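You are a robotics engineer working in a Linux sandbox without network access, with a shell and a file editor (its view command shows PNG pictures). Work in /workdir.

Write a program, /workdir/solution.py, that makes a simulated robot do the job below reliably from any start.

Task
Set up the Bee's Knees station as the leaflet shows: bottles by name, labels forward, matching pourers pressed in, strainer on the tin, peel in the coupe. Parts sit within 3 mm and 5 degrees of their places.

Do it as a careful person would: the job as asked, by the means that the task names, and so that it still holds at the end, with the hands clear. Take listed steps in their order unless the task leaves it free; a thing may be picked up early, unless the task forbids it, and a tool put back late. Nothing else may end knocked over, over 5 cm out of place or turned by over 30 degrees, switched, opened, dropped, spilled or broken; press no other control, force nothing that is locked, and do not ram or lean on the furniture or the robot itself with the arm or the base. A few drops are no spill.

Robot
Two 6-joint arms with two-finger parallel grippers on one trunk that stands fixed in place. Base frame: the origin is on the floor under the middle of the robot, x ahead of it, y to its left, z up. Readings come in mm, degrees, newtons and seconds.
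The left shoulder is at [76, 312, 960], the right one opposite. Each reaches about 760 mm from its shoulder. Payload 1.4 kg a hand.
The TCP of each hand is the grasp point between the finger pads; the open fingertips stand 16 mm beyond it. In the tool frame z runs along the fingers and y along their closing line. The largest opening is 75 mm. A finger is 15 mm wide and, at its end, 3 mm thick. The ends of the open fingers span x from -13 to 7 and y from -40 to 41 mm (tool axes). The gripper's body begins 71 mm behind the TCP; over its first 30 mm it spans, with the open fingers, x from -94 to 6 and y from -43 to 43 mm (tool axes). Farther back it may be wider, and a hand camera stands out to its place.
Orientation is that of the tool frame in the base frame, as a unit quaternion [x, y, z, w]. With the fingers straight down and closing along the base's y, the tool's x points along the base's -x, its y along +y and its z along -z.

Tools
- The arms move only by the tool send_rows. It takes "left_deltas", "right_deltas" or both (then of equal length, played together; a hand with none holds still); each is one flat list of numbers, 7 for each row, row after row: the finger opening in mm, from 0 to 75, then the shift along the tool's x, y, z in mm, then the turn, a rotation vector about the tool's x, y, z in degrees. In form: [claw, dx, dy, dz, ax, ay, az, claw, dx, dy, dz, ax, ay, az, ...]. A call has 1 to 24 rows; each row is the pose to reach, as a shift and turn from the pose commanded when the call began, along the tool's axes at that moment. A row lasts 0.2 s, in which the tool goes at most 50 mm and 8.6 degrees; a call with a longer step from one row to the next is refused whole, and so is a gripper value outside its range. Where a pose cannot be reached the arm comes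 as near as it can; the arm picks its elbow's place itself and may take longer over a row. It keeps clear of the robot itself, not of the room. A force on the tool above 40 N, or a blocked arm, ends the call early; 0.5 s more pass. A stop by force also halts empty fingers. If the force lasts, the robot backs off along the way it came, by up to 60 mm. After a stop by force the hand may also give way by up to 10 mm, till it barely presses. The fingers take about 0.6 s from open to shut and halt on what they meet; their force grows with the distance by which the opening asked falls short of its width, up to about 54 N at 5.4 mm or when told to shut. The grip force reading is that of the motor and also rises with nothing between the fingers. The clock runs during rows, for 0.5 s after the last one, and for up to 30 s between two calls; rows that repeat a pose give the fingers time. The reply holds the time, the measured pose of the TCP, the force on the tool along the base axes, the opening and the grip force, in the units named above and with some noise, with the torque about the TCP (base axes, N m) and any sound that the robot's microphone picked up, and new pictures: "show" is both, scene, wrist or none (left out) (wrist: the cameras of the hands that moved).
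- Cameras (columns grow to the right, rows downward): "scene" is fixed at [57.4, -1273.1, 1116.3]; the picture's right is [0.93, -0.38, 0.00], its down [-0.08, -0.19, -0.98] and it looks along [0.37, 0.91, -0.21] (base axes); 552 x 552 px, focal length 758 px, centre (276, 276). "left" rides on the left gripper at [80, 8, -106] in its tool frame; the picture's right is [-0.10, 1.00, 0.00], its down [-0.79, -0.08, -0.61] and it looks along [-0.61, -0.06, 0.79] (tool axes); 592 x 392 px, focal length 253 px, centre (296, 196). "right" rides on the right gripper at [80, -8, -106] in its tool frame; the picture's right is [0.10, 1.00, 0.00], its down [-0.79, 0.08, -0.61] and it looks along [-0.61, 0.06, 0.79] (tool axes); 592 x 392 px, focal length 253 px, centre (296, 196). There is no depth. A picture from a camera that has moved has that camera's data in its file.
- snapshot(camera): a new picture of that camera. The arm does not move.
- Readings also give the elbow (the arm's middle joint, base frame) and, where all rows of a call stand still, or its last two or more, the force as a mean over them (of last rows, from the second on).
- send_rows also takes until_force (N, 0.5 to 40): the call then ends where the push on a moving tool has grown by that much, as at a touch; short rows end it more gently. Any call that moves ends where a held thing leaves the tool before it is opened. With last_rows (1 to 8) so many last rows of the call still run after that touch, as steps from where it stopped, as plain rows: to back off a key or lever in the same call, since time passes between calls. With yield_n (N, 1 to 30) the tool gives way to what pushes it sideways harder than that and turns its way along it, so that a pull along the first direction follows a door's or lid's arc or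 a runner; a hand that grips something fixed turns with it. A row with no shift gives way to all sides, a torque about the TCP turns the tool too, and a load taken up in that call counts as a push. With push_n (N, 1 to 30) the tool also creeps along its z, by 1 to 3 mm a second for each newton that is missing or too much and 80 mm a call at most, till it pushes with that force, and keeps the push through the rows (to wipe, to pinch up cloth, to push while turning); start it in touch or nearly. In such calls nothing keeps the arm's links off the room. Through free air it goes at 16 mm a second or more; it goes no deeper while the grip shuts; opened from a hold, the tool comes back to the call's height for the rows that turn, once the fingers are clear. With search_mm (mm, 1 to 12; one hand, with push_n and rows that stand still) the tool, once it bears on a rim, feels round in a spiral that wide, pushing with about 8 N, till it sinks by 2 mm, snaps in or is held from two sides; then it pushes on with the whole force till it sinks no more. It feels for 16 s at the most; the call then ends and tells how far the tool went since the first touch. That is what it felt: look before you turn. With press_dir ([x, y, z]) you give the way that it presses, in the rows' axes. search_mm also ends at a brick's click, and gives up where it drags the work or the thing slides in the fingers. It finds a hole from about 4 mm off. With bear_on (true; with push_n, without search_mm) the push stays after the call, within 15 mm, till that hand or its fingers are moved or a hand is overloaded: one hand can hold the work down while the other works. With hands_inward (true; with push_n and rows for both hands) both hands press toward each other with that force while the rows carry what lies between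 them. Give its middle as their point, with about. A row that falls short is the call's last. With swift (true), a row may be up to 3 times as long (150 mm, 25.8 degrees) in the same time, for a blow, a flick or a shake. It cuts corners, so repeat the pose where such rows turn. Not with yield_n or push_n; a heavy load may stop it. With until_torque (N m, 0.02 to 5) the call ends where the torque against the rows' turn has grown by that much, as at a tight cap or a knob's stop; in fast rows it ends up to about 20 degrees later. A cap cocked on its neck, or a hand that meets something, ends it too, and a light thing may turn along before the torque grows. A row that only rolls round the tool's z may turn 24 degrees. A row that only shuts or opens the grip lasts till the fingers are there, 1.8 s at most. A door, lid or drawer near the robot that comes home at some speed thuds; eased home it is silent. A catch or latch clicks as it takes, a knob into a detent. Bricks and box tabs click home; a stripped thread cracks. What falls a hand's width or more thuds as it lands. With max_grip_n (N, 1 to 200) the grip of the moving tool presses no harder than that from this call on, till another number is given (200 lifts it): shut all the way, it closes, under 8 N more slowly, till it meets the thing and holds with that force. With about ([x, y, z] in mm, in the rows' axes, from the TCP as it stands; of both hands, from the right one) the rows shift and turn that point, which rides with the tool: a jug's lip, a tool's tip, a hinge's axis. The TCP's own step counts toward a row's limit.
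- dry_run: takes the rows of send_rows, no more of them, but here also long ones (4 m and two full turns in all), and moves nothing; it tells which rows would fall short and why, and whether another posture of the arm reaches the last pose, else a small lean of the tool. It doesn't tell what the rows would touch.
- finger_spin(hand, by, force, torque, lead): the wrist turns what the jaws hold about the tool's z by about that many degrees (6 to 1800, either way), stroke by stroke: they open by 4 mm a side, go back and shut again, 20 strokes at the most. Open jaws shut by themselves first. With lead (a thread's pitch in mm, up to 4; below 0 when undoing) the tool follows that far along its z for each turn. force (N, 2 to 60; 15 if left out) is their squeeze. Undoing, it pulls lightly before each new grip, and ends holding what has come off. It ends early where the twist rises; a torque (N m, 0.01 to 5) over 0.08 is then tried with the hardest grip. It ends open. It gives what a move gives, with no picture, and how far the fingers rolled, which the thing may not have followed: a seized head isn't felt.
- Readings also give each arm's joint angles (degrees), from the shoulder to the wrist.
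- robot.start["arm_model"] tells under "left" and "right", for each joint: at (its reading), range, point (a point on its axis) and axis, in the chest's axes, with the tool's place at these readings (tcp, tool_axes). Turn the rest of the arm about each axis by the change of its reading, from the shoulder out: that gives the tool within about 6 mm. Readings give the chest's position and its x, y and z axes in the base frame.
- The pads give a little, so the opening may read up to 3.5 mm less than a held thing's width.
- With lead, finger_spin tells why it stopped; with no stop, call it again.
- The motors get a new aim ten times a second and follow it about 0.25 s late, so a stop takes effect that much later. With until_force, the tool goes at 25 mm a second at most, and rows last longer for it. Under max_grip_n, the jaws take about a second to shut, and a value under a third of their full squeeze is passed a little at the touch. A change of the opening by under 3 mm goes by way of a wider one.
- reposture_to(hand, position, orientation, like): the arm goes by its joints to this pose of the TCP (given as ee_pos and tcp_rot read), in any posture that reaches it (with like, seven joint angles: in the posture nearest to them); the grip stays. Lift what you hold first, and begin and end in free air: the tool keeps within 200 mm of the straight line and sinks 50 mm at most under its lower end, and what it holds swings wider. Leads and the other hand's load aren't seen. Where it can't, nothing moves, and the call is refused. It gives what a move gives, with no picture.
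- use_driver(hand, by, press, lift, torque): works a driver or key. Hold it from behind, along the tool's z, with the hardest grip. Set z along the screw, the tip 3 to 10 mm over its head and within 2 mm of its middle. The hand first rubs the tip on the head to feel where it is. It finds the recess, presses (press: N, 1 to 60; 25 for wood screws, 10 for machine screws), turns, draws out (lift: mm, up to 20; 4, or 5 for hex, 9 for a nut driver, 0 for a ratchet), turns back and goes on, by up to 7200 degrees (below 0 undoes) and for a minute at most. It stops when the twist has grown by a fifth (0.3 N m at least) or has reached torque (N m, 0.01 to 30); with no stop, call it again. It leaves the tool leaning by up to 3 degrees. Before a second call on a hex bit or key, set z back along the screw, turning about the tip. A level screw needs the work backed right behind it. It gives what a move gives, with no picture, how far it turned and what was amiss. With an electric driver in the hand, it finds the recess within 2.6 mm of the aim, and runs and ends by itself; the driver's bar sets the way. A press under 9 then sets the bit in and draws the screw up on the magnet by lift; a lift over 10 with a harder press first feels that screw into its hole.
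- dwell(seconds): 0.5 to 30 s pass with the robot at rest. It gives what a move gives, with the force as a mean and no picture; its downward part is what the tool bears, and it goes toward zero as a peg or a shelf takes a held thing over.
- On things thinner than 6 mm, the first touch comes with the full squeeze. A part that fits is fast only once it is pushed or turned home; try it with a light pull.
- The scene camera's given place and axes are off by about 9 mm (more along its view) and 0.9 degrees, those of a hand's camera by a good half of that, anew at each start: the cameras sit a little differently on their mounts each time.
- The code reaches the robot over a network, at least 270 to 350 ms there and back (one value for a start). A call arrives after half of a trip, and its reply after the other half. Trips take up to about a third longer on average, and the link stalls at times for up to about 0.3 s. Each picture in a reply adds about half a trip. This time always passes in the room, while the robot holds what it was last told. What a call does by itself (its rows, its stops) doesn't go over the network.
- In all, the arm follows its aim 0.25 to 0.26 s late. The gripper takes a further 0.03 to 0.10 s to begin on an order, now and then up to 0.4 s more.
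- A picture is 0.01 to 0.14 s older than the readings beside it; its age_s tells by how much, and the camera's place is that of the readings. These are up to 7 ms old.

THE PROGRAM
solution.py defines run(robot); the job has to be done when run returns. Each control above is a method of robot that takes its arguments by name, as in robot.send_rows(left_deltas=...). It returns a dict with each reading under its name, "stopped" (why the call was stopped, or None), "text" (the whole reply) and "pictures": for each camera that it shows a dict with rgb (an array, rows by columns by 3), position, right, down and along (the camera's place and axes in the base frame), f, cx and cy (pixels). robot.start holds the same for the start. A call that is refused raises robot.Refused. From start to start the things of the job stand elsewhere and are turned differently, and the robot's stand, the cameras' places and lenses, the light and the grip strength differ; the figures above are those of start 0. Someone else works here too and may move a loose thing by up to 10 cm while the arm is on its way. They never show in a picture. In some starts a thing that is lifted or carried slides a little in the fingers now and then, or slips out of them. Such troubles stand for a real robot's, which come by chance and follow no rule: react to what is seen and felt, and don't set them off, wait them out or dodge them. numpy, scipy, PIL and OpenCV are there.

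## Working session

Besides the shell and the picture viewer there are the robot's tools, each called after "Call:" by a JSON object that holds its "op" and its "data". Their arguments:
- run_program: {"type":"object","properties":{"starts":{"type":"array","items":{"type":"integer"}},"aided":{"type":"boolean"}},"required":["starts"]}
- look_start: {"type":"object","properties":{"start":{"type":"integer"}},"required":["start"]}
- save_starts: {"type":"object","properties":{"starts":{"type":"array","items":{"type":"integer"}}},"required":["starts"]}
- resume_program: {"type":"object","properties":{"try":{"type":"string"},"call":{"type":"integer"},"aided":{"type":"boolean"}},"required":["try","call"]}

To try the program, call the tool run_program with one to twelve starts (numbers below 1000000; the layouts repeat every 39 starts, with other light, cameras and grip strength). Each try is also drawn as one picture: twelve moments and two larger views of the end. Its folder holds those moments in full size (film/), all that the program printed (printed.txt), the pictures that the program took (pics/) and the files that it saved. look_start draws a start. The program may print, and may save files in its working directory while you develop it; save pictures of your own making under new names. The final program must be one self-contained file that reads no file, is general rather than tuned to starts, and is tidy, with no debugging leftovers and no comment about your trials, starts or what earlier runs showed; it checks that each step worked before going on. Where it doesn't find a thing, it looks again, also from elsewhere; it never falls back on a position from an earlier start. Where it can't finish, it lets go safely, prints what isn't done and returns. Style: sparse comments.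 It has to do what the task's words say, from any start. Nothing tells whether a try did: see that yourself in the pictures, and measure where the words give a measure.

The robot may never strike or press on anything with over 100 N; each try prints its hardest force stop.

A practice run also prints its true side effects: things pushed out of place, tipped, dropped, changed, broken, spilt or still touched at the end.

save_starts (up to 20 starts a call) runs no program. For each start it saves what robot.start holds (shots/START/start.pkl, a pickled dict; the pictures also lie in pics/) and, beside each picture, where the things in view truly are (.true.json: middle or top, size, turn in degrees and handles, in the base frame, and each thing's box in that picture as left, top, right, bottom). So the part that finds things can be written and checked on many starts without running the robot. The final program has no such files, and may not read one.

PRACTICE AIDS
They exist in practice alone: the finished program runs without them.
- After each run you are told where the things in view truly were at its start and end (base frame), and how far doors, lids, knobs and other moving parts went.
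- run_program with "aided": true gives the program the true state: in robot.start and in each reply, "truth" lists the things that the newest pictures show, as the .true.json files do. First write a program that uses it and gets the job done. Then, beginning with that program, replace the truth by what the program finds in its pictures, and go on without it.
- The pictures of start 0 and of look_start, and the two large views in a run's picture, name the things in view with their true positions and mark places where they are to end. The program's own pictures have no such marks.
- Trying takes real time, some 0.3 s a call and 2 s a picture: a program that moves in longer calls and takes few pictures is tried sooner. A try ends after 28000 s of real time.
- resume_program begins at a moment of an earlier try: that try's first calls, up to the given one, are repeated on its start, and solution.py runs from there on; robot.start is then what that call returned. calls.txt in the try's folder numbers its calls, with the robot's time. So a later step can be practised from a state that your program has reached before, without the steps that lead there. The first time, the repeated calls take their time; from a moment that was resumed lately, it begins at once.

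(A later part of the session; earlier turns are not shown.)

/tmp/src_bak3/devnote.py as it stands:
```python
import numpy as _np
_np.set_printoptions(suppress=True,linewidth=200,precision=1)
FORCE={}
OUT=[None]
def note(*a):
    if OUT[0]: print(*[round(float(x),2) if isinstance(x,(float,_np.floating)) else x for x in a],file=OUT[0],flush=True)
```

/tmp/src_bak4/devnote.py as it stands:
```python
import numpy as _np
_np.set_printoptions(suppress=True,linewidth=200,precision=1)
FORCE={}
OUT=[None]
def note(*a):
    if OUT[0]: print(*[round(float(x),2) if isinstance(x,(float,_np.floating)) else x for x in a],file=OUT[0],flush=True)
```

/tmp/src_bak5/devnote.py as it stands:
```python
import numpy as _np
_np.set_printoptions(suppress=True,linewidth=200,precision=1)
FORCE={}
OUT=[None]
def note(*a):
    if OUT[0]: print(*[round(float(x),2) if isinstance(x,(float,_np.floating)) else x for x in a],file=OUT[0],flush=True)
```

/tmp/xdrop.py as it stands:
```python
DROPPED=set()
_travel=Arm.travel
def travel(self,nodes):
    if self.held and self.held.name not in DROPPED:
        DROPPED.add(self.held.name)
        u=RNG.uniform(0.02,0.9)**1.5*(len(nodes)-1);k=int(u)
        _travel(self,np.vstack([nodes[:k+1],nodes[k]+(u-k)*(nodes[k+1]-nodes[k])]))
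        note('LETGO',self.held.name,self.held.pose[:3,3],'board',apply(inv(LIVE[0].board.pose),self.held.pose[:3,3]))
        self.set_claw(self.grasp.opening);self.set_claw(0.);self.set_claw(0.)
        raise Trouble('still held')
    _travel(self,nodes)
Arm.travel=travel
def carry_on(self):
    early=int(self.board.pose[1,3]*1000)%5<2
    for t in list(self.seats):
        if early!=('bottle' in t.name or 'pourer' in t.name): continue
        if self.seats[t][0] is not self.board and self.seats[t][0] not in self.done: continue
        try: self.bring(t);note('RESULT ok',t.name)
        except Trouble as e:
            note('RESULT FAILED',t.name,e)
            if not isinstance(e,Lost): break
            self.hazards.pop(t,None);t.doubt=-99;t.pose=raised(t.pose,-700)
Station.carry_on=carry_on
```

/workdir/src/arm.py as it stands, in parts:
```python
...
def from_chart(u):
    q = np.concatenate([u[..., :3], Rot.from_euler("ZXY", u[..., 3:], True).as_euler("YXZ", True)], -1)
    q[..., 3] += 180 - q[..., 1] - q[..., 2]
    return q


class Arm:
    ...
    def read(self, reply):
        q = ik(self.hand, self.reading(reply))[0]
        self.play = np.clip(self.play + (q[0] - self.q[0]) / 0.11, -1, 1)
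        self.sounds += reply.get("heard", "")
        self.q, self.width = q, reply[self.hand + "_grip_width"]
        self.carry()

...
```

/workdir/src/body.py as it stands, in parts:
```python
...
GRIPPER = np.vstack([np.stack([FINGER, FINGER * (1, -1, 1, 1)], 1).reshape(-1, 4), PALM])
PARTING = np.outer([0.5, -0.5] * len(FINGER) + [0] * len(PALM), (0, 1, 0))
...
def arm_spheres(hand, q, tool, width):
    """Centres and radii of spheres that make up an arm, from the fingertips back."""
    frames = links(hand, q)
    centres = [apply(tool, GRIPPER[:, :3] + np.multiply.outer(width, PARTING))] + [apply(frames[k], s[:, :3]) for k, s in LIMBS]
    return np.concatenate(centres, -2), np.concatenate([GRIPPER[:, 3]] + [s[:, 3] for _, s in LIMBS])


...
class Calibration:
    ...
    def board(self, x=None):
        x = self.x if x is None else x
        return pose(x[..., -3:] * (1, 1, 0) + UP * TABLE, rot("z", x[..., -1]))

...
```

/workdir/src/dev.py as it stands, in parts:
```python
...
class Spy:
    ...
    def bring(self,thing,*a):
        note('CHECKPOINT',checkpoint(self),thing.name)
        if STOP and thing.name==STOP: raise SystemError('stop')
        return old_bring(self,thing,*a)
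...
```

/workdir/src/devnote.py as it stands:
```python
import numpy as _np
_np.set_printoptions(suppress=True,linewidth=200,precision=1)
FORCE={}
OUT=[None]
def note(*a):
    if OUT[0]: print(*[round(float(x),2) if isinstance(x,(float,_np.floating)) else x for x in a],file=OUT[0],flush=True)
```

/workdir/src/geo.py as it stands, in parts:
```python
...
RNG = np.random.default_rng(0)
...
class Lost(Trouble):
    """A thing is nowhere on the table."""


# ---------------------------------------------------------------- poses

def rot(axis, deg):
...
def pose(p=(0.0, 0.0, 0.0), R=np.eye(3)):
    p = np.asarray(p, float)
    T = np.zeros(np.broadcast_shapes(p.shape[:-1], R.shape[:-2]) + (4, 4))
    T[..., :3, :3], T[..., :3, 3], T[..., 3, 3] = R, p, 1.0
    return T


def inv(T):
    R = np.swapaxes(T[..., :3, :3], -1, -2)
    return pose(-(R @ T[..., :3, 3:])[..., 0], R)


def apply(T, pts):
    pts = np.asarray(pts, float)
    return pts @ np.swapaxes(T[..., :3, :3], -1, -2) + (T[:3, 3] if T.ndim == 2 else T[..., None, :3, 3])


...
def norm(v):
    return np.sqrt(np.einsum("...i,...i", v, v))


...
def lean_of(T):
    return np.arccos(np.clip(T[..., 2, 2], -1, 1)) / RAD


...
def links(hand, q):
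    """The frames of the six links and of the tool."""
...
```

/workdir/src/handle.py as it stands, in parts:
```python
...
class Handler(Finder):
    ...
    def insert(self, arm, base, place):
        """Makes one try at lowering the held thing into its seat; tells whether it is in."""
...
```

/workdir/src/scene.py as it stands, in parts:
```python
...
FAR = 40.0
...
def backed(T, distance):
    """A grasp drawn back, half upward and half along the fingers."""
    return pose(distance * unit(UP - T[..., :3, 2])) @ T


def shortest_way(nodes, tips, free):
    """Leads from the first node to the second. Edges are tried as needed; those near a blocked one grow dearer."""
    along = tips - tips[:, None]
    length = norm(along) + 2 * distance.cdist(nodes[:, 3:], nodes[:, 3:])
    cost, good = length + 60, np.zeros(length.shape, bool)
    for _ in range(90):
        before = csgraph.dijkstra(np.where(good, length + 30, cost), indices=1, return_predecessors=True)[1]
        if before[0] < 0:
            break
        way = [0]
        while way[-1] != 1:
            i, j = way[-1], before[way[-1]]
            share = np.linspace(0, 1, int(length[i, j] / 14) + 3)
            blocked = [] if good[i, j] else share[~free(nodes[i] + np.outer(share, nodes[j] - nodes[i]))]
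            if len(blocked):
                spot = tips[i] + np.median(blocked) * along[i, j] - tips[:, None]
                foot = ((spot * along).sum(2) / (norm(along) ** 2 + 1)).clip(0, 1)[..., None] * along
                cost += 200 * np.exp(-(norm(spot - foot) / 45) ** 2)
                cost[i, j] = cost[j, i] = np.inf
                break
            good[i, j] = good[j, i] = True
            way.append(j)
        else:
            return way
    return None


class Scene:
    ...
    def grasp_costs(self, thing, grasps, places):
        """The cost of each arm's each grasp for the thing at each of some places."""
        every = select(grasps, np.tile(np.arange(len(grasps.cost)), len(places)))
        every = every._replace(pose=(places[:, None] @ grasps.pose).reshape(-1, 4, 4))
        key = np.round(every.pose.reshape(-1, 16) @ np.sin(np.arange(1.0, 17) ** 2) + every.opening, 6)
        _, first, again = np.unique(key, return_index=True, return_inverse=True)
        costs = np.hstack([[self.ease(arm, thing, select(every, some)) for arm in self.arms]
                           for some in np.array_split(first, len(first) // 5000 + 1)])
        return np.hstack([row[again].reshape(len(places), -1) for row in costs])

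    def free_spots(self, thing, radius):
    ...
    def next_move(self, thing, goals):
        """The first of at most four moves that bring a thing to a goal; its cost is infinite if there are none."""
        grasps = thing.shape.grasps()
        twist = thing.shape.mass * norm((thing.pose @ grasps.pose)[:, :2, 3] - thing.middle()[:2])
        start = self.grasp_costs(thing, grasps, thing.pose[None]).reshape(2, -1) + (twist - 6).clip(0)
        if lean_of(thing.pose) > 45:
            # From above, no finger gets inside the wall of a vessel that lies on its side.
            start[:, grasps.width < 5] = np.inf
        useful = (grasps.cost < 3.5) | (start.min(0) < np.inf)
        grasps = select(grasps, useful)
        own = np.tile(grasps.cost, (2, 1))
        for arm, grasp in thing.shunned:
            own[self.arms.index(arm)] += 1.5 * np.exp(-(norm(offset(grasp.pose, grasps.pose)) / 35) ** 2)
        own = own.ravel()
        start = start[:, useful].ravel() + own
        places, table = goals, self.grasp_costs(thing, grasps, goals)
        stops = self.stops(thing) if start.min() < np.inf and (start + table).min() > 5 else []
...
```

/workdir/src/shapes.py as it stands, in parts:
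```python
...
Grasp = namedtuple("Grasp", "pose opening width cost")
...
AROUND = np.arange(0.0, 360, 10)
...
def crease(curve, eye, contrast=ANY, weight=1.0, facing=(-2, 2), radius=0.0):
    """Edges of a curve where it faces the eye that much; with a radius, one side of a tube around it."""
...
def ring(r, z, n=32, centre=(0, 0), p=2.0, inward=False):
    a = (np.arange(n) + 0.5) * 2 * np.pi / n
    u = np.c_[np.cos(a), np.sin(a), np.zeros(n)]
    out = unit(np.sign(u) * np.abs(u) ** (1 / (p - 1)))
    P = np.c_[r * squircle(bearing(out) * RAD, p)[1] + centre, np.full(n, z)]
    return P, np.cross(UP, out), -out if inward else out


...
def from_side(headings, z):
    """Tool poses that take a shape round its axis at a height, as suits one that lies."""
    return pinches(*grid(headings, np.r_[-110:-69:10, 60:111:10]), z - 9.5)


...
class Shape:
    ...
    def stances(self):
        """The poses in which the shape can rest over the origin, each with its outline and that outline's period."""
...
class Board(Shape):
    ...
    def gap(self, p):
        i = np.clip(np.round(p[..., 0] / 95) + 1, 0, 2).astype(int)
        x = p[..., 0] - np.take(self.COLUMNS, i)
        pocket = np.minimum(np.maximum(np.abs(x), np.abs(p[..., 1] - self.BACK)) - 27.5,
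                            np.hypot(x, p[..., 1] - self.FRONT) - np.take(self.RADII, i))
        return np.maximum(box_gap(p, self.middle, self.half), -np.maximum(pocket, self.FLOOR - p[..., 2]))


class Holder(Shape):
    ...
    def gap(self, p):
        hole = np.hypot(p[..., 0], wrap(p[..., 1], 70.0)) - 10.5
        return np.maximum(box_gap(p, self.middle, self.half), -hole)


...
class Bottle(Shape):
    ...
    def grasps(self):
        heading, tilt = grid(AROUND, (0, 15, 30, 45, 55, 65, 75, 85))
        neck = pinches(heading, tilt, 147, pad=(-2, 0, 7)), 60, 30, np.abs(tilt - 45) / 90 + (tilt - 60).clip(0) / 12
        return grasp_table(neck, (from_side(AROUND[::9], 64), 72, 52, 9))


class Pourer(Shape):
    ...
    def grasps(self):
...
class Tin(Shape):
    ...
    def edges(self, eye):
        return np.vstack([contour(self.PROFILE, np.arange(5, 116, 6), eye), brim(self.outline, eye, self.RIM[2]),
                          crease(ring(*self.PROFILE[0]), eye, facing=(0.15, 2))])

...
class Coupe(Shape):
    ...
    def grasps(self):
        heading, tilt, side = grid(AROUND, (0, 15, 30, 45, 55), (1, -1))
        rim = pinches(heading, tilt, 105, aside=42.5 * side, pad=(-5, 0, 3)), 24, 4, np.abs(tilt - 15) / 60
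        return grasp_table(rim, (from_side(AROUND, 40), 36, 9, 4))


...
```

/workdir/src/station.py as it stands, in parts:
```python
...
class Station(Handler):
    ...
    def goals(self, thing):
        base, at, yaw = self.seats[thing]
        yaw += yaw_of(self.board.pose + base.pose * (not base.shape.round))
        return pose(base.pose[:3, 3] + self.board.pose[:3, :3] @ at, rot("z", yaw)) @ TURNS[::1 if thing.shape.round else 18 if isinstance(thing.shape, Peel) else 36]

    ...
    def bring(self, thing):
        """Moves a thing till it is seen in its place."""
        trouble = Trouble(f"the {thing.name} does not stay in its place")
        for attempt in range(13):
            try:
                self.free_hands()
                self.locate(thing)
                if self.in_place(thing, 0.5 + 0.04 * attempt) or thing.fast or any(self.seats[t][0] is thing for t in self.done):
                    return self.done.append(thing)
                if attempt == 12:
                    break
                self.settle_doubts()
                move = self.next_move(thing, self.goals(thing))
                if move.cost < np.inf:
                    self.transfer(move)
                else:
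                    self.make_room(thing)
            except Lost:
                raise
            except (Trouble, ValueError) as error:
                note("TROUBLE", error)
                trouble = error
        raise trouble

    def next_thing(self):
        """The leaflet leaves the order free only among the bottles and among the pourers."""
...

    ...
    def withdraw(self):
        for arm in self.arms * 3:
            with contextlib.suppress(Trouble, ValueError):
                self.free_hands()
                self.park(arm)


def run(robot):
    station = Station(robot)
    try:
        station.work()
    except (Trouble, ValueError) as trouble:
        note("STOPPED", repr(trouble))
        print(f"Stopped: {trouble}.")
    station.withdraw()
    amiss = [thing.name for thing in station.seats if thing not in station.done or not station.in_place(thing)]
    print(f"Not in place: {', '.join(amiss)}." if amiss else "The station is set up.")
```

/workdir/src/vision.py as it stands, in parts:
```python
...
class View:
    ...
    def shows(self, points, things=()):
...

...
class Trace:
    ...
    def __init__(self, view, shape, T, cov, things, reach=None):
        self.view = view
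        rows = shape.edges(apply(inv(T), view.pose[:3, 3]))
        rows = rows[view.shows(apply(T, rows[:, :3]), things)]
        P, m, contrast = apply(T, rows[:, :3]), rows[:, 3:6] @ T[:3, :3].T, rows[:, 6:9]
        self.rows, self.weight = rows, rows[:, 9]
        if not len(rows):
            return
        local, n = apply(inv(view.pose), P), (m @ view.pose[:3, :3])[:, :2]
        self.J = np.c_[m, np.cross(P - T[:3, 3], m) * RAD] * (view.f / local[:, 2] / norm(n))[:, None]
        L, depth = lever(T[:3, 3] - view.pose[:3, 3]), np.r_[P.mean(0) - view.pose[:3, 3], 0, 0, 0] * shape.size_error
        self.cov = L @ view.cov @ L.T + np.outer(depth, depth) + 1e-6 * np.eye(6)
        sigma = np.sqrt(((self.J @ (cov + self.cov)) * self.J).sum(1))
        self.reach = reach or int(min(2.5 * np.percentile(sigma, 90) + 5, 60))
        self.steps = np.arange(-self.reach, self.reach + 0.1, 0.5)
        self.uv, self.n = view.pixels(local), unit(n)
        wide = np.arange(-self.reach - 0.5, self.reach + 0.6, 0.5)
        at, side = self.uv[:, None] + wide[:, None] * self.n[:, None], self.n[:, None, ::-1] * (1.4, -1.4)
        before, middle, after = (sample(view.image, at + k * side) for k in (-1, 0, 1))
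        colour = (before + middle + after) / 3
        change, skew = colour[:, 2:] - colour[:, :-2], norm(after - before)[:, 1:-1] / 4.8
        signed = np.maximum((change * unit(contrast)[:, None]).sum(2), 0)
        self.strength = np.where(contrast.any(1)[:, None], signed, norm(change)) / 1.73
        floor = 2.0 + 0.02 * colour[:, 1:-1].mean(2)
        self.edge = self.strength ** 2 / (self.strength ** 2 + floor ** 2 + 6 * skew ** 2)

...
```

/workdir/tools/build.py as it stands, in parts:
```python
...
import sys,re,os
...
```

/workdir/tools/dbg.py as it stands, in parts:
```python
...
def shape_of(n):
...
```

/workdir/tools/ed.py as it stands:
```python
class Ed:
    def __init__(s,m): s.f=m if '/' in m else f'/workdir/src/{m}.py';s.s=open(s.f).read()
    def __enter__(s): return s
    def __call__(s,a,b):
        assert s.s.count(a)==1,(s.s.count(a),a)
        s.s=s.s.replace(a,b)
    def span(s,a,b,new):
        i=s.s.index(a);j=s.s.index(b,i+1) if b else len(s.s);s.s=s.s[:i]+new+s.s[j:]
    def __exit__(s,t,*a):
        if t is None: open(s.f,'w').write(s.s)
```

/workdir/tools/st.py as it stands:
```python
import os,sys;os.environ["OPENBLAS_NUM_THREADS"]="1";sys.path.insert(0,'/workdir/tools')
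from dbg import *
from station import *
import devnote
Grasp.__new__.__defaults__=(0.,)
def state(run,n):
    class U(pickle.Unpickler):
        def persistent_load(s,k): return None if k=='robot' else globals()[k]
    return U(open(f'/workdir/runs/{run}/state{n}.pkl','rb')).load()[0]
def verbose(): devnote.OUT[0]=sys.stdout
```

Call:
{"op": "resume_program", "data": {"try": "038_start1", "call": 608, "aided": true}}

```text
start 1: the program ran to its end; ended at 2393 s after 745 calls; force stops 0; side effects: none; picture: runs/040_start1/film.png
truly, at the start (base frame, mm): station board middle [478.0, -113.0, 752.0], turned -89.0 degrees; gin service bottle middle [694.0, 190.0, 825.0], turned -139.0 degrees; lemon service bottle middle [554.0, 326.0, 825.0], turned -109.0 degrees; honey service bottle middle [435.0, 147.0, 825.0], turned -89.0 degrees; gold shaking tin middle [642.0, -465.0, 800.0], turned -66.0 degrees; gold strainer middle [475.0, -403.0, 746.0], turned -178.0 degrees; gold jigger middle [554.0, 90.0, 786.0], turned -82.0 degrees; service coupe middle [422.0, 330.0, 799.0], turned 89.0 degrees; lemon peel curl middle [535.0, -548.0, 752.0], turned -84.0 degrees; yellow pourer middle [383.0, -305.0, 782.0], turned 92.0 degrees; orange pourer middle [570.0, -309.0, 788.0], turned -90.0 degrees; sugar lump middle [430.0, 543.0, 752.0], turned -75.0 degrees; sugar dish middle [430.0, 560.0, 744.0], turned -90.0 degrees; sugar lump middle [430.0, 577.0, 752.0], turned -105.0 degrees; peel dish middle [537.0, -548.0, 744.0], turned -104.0 degrees; pourer holder middle [500.0, -310.0, 752.0], turned -90.0 degrees
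truly, at the end (base frame, mm): station board middle [478.0, -113.0, 752.0], turned -89.0 degrees; gin service bottle middle [694.0, 190.0, 825.0], turned -139.0 degrees; lemon service bottle middle [555.0, 326.0, 825.0], turned -109.0 degrees; honey service bottle middle [435.0, 147.0, 825.0], turned -89.0 degrees; gold shaking tin middle [427.0, -19.0, 809.0], turned -89.0 degrees; gold strainer middle [427.0, 18.0, 865.0], turned 92.0 degrees; service coupe middle [422.0, 280.0, 780.0], turned 135.0 degrees; lemon peel curl middle [535.0, -548.0, 752.0], turned -84.0 degrees; green pourer middle [500.0, -309.0, 788.0], turned -90.0 degrees; yellow pourer middle [383.0, -305.0, 782.0], turned 92.0 degrees; orange pourer middle [570.0, -309.0, 788.0], turned -90.0 degrees; sugar lump middle [430.0, 543.0, 752.0], turned -75.0 degrees; sugar dish middle [430.0, 560.0, 744.0], turned -90.0 degrees; sugar lump middle [430.0, 577.0, 752.0], turned -105.0 degrees; fountain finial middle [510.0, 640.0, 756.0], turned -90.0 degrees; ice guard middle [620.0, 610.0, 796.0], turned -90.0 degrees
 Trouble(f"the {self.hand} hand is held up")
<run_path>.Trouble: the left hand is held up

real 1222 cpu 54 calls 1317 pics 130
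```

```bash
cd /workdir; for r in runs/039_* runs/040_*; do grep "MOVE\|TROUBLE\|plan\|gripped\|slid\|place?\|refound\|CRASH\|down" $r/notes.txt | cut -c1-100 | head -24; done
```

```text
  refound tin [ 32.7 -53.   16.6   3.5  87.2  19.9]
 in place? tin [-328.2  481.8   36.8   15.2  -84.4    0. ]
 plan tin cost inf inf inf
 plan tin cost 13.09 6.58 6.51
 plan strainer cost 9.37 7.57 1.8
MOVE strainer right [76.4 -0.  19.7] 135.0 to [406.3 293.4 740. ] -140.0
 gripped 18.0 17.0
  slid [-2.   0.5  0.9  0.1  0.3 -0.3]
 down 0.71
 in place? tin [-328.4  481.9   37.    15.2  -84.1    0. ]
 plan tin cost 13.91 6.67 7.24
MOVE tin right [-5.4 -2.  12.8] 40.0 to [ 617.5 -286.8  778. ] 179.95
 gripped 60.0 60.0
  slid [ 3.6  1.1  1.6  0.2  0.9 -0.1]
CRASH [('run', 2317), ('resume', 2331), ('resume', 2312), ('after_resume', 2338), ('bring', 2285), (
  refound coupe [-17.6 -27.8  35.   79.   56.5 -85.5]
 in place? coupe [  34.8 -456.2   28.5  -79.4   27.4   -0. ]
 plan coupe cost 6.85 6.09 0.76
MOVE coupe left [-6.  -5.  46.1] 120.0 to [ 417.7 -213.   750. ] -49.31
TROUBLE the left hand is held up
  refound coupe [19.1 -2.7 -2.  -0.   0.  10. ]
 in place? coupe [  -1.5 -453.7   29.   -83.5   12.9   -0. ]
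 plan coupe cost 9.62 4.06 5.56
MOVE coupe left [-8.5 -3.1 37. ] 90.0 to [441.3 327.  785. ] -28.3
 gripped 9.9 9.0
  slid [ 0.4 -0.5 -0.6  0.2 -0.1  0.2]
 down -3.42
 in place? coupe [   3.7 -492.9   28.9  -73.5   41.5   -0. ]
 plan coupe cost 7.9 7.14 0.76
MOVE coupe left [-6.8 -3.9 46.1] 120.0 to [ 417.7 -213.   750. ] -39.31
TROUBLE the left hand is held up
  refound coupe [26.7 -6.1 -3.5 -0.3  0.3  3.9]
 in place? coupe [ -28.8 -487.    28.9  -75.7   39.    -0. ]
 plan coupe cost 9.28 8.53 0.76
MOVE coupe left [-5.  -6.  46.1] 120.0 to [ 417.7 -213.   750. ] -59.31
TROUBLE the left hand is held up
  refound coupe [ 8.9 -3.5 -4.2 -0.7  0.2 13.6]
 in place? coupe [ -53.4 -481.1   28.9  -83.1   15.2    0. ]
 plan coupe cost 9.61 4.17 5.45
```

```bash
cd /workdir; grep CRASH runs/039_start17/notes.txt | cut -c100-400; sed -n '/^def arm_spheres/,/^class/p' src/body.py; grep -n "^GRIPPER\|^FINGERS" -A3 src/body.py | head -20; cat > /tmp/t8.py <<'EOF'
import sys;sys.path.insert(0,'/workdir/tools')
from st import *
for n in ('gin bottle','tin','jigger','coupe'):
    s=shape_of(n);g=s.grasps()
    for k,(T,_,_) in enumerate(s.stances()):
        G=T@g.pose;m=[]
        for back in (0,8,16,30,50):
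            p,r=arm_spheres('left',np.zeros((len(G),6)),backed(G,back),g.opening);L=len(GRIPPER)
            m.append((s.gap(apply(inv(T),p[:,:L]))-r[:L]).min(1))
        m=np.min(m,0);tilt=np.round((180-lean_of(g.pose))*np.where(g.pose[:,2,0]>0.01,-1,1)/5)*5;ok=G[:,2,2]<(-.6 if k else .1)
        for w in np.unique(g.width):
            print(n,k,w,' '.join(f'{t:.0f}:{m[i].min():.0f}/{m[i].max():.0f}' for t in np.unique(tilt) if (i:=(g.width==w)&(tilt==t)&ok).any()))
EOF
python /tmp/t8.py
```

```text
('bring', 2183), ('transfer', 2104), ('put', 2010), ('sight', 1891), ('refit', 1851), ('<genexpr>', 1851), ('best_fit', 887), ('<genexpr>', 887), ('__init__', 829), ('__init__', 782), ('shows', 761), ('sample', 688)] error("OpenCV(4.12.0) /io/opencv/modules/imgproc/src/imgwarp.cpp:1703: error: (-215:
def arm_spheres(hand, q, tool, width):
    """Centres and radii of spheres that make up an arm, from the fingertips back."""
    frames = links(hand, q)
    centres = [apply(tool, GRIPPER[:, :3] + np.multiply.outer(width, PARTING))] + [apply(frames[k], s[:, :3]) for k, s in LIMBS]
    return np.concatenate(centres, -2), np.concatenate([GRIPPER[:, 3]] + [s[:, 3] for _, s in LIMBS])


def camera_pose(picture):
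    U, _, V = np.linalg.svd(np.c_[picture["right"], picture["down"], picture["along"]])
    return pose(picture["position"], U @ V)


class Calibration:
19:GRIPPER = np.vstack([np.stack([FINGER, FINGER * (1, -1, 1, 1)], 1).reshape(-1, 4), PALM])
20-PARTING = np.outer([0.5, -0.5] * len(FINGER) + [0] * len(PALM), (0, 1, 0))
21:FINGERS = 2 * len(FINGER)
22-
23-
24-def arm_spheres(hand, q, tool, width):
gin bottle 0 30.0 0:15/15 15:15/15 30:15/15 45:15/15 55:15/15 65:15/15 75:15/15 85:15/15
gin bottle 0 52.0 -90:10/10 -80:10/10 -70:10/10 60:-1/-1 70:10/10 80:10/10 90:10/10
gin bottle 1 30.0 45:12/15 55:10/15 65:10/15 75:10/15 85:10/15
gin bottle 1 52.0 -110:10/10 -100:10/10 -90:10/10 -80:10/10 -70:10/10 60:-1/-1 70:10/10 80:10/10 90:10/10 100:10/10 110:10/10
tin 0 4.0 5:10/10 15:10/10 30:11/11 45:9/9 55:8/8
tin 0 60.0 
tin 0 64.0 -90:6/6 -80:5/5 -70:5/5 60:4/4 70:4/4 80:5/5 90:6/6
tin 0 69.0 60:2/2 65:2/2 70:3/3
tin 1 4.0 45:-0/5 55:-2/5
tin 1 60.0 120:4/7 130:5/8
tin 1 64.0 -110:2/6 -100:0/6 -90:0/6 -80:-0/6 -70:-2/6 60:0/4 70:-1/4 80:-0/5 90:0/6 100:0/6 110:2/6
tin 1 69.0 60:-2/2 65:-3/3 70:-2/3
jigger 0 21.0 -90:12/12 -80:11/11 -70:9/9 60:5/5 70:9/9 80:11/11 90:12/12
jigger 0 46.0 0:12/12 15:12/12 30:12/12 45:12/12 55:12/12 65:12/12
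jigger 1 21.0 -110:8/8 -100:8/10 -90:9/12 -80:9/13 -70:8/13 60:5/5 70:8/9 80:9/12 90:9/13 100:8/14 110:8/13
jigger 1 46.0 45:9/12 55:7/12 65:7/12
coupe 0 4.0 0:8/8 15:9/9 30:9/9 45:9/9 55:8/8
coupe 0 9.0 -90:-1/-1 -80:-3/-3 -70:-2/-2 60:-14/-14 70:-10/-10 80:-3/-3 90:1/1
coupe 1 4.0 45:0/7 55:-2/5
coupe 1 9.0 -110:-4/-2 -100:-4/-4 -90:-1/-1 -80:7/7 -70:8/13 60:-14/-14 70:-10/-8 80:-3/-3 90:5/5 100:8/13 110:9/13
```

```bash
cd /workdir; cat > /tmp/e11.py <<'EOF'
import sys;sys.path.insert(0,'/workdir/tools')
from ed import Ed
with Ed('scene') as e:
    e.span('        if lean_of(thing.pose) > 45:\n            # From','        useful =','')
    e('''def shortest_way(''','''def leeway(shape, T, grasps):
    """How near the open gripper comes to a shape at T, on its way in to each grasp."""
    tools = inv(T) @ backed(T @ grasps.pose, np.array([0, 8, 16, 24, 36, 50])[:, None, None])
    centres = apply(tools, GRIPPER[:, :3] + np.multiply.outer(grasps.opening, PARTING))
    return (shape.gap(centres) - GRIPPER[:, 3]).min((0, 2))


def shortest_way(''')
    e('''        return np.hstack([row[again].reshape(len(places), -1) for row in costs])
''','''        gap = leeway(thing.shape, places[0], grasps) if thing.shape.topples else FAR
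        tight = np.where(gap > 1.5, 0.5 * np.maximum(4 - gap, 0), np.inf)
        return np.hstack([row[again].reshape(len(places), -1) + tight for row in costs])
''')
with Ed('vision') as e:
    e('''        rows = rows[view.shows(apply(T, rows[:, :3]), things)]
''','''        rows = rows[view.shows(apply(T, rows[:, :3]), things)] if len(rows) else rows
''')
with Ed('shapes') as e:
    e("crease(ring(*self.PROFILE[0]), eye, facing=(0.15, 2))","crease(ring(*self.PROFILE[0]), eye, facing=(0.15 if eye[2] > 0 else -2, 2))")
    e("(from_side(AROUND, 40), 36, 9, 4)","(from_side(AROUND, 36), 36, 9, 4)")
with Ed('geo') as e:
    e('''    """A thing is nowhere on the table."""
''','''    """A thing is nowhere on the table."""


FAULTS = (Trouble, ValueError, IndexError, cv2.error)
''')
with Ed('station') as e:
    e('except (Trouble, ValueError) as error','except FAULTS as error')
    e('suppress(Trouble, ValueError)','suppress(*FAULTS)')
    e('except (Trouble, ValueError) as trouble','except FAULTS as trouble')
EOF
python /tmp/e11.py; cat > /tmp/t2.py <<'EOF'
import sys;sys.path.insert(0,'/workdir/tools')
from st import *
verbose()
for run,n,name,T,P in (('035_start16',729,'tin',pickle.load(open('/tmp/lying_tin.pkl','rb')),[(-35.5,7.2,121.4)]),('038_start1',724,'coupe',None,[(-42.9,1.6,123.5),(-42.8,1.8,122.7),(-6,-5,42.1)])):
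    s=state(run,n);t=s.things[name];s.hazards={}
    if T is not None: t.pose=T
    g=t.shape.grasps();L=leeway(t.shape,t.pose,g)
    for p in P: i=np.argsort(norm(g.pose[:,:3,3]-p))[:2];print(p,L[i],lean_of(t.pose@g.pose[i]),norm(g.pose[i,:3,3]-p))
    t0=time.time();m=s.next_move(t,s.goals(t));print(m.arm.hand,m.grasp.pose[:3,3],lean_of(m.grasp.pose),lean_of(t.pose@m.grasp.pose),m.place[:3,3],lean_of(m.place),leeway(t.shape,t.pose,Grasp(*[np.array([x]) for x in m.grasp])),time.time()-t0)
EOF
python /tmp/t2.py; grep -h "MOVE tin" runs/03[345]_*/notes.txt | awk '{gsub(/[\[\]]/," ");print ($6>100)?"rim":"body"}' | sort | uniq -c
```

```text
(-35.5, 7.2, 121.4) [-2.21 -0.5 ] [111.65  99.02] [0.05 0.55]
 plan tin cost 7.33 7.23 0.1
right [-6.75 -3.9  51.11] 120.00000000000001 142.23418588502713 [460.67  42.77 750.  ] 0.0 [2.] 2.663299798965454
(-42.9, 1.6, 123.5) [-1. -2.] [99.8  97.94] [0.06 0.45]
(-42.8, 1.8, 122.7) [ 0. -2.] [100.99  97.94] [0.04 0.44]
(-6, -5, 42.1) [-14.5 -14.5] [135.13 142.64] [0.03 1.33]
 plan coupe cost 4.64 4.51 0.13
left [  9.53 -41.76 121.43] 125.00000000000001 145.24486862542696 [ 417.66 -213.    750.  ] 0.0 [2.77] 0.18999862670898438
      1 body
     30 rim
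```

```bash
cd /workdir; python - <<'EOF'
s=open('/tmp/xdrop.py').read()
s=s.replace("if self.held and self.held.name not in DROPPED:","if self.held and self.held.name not in DROPPED and self.held.name in ('tin','jigger','coupe','peel'):")
s=s.replace("u=RNG.uniform(0.02,0.9)**1.5*(len(nodes)-1);k=int(u)","tips=links(self.hand,from_chart(nodes[:2]))[-1][:,:3,3];u=min(RNG.uniform(20,70)/norm(tips[1]-tips[0]),.9);k=0")
s=s.replace("    early=int(self.board.pose[1,3]*1000)%5<2\n","    while len(self.done)<6: self.bring(self.next_thing())\n").replace("if early!=('bottle' in t.name or 'pourer' in t.name): continue","if t in self.done: continue")
open('/tmp/xdrop2.py','w').write(s)
EOF
python tools/build.py dev /tmp/xdrop2.py; cp -r src /tmp/src_bak6
```

```text
2357 lines
```

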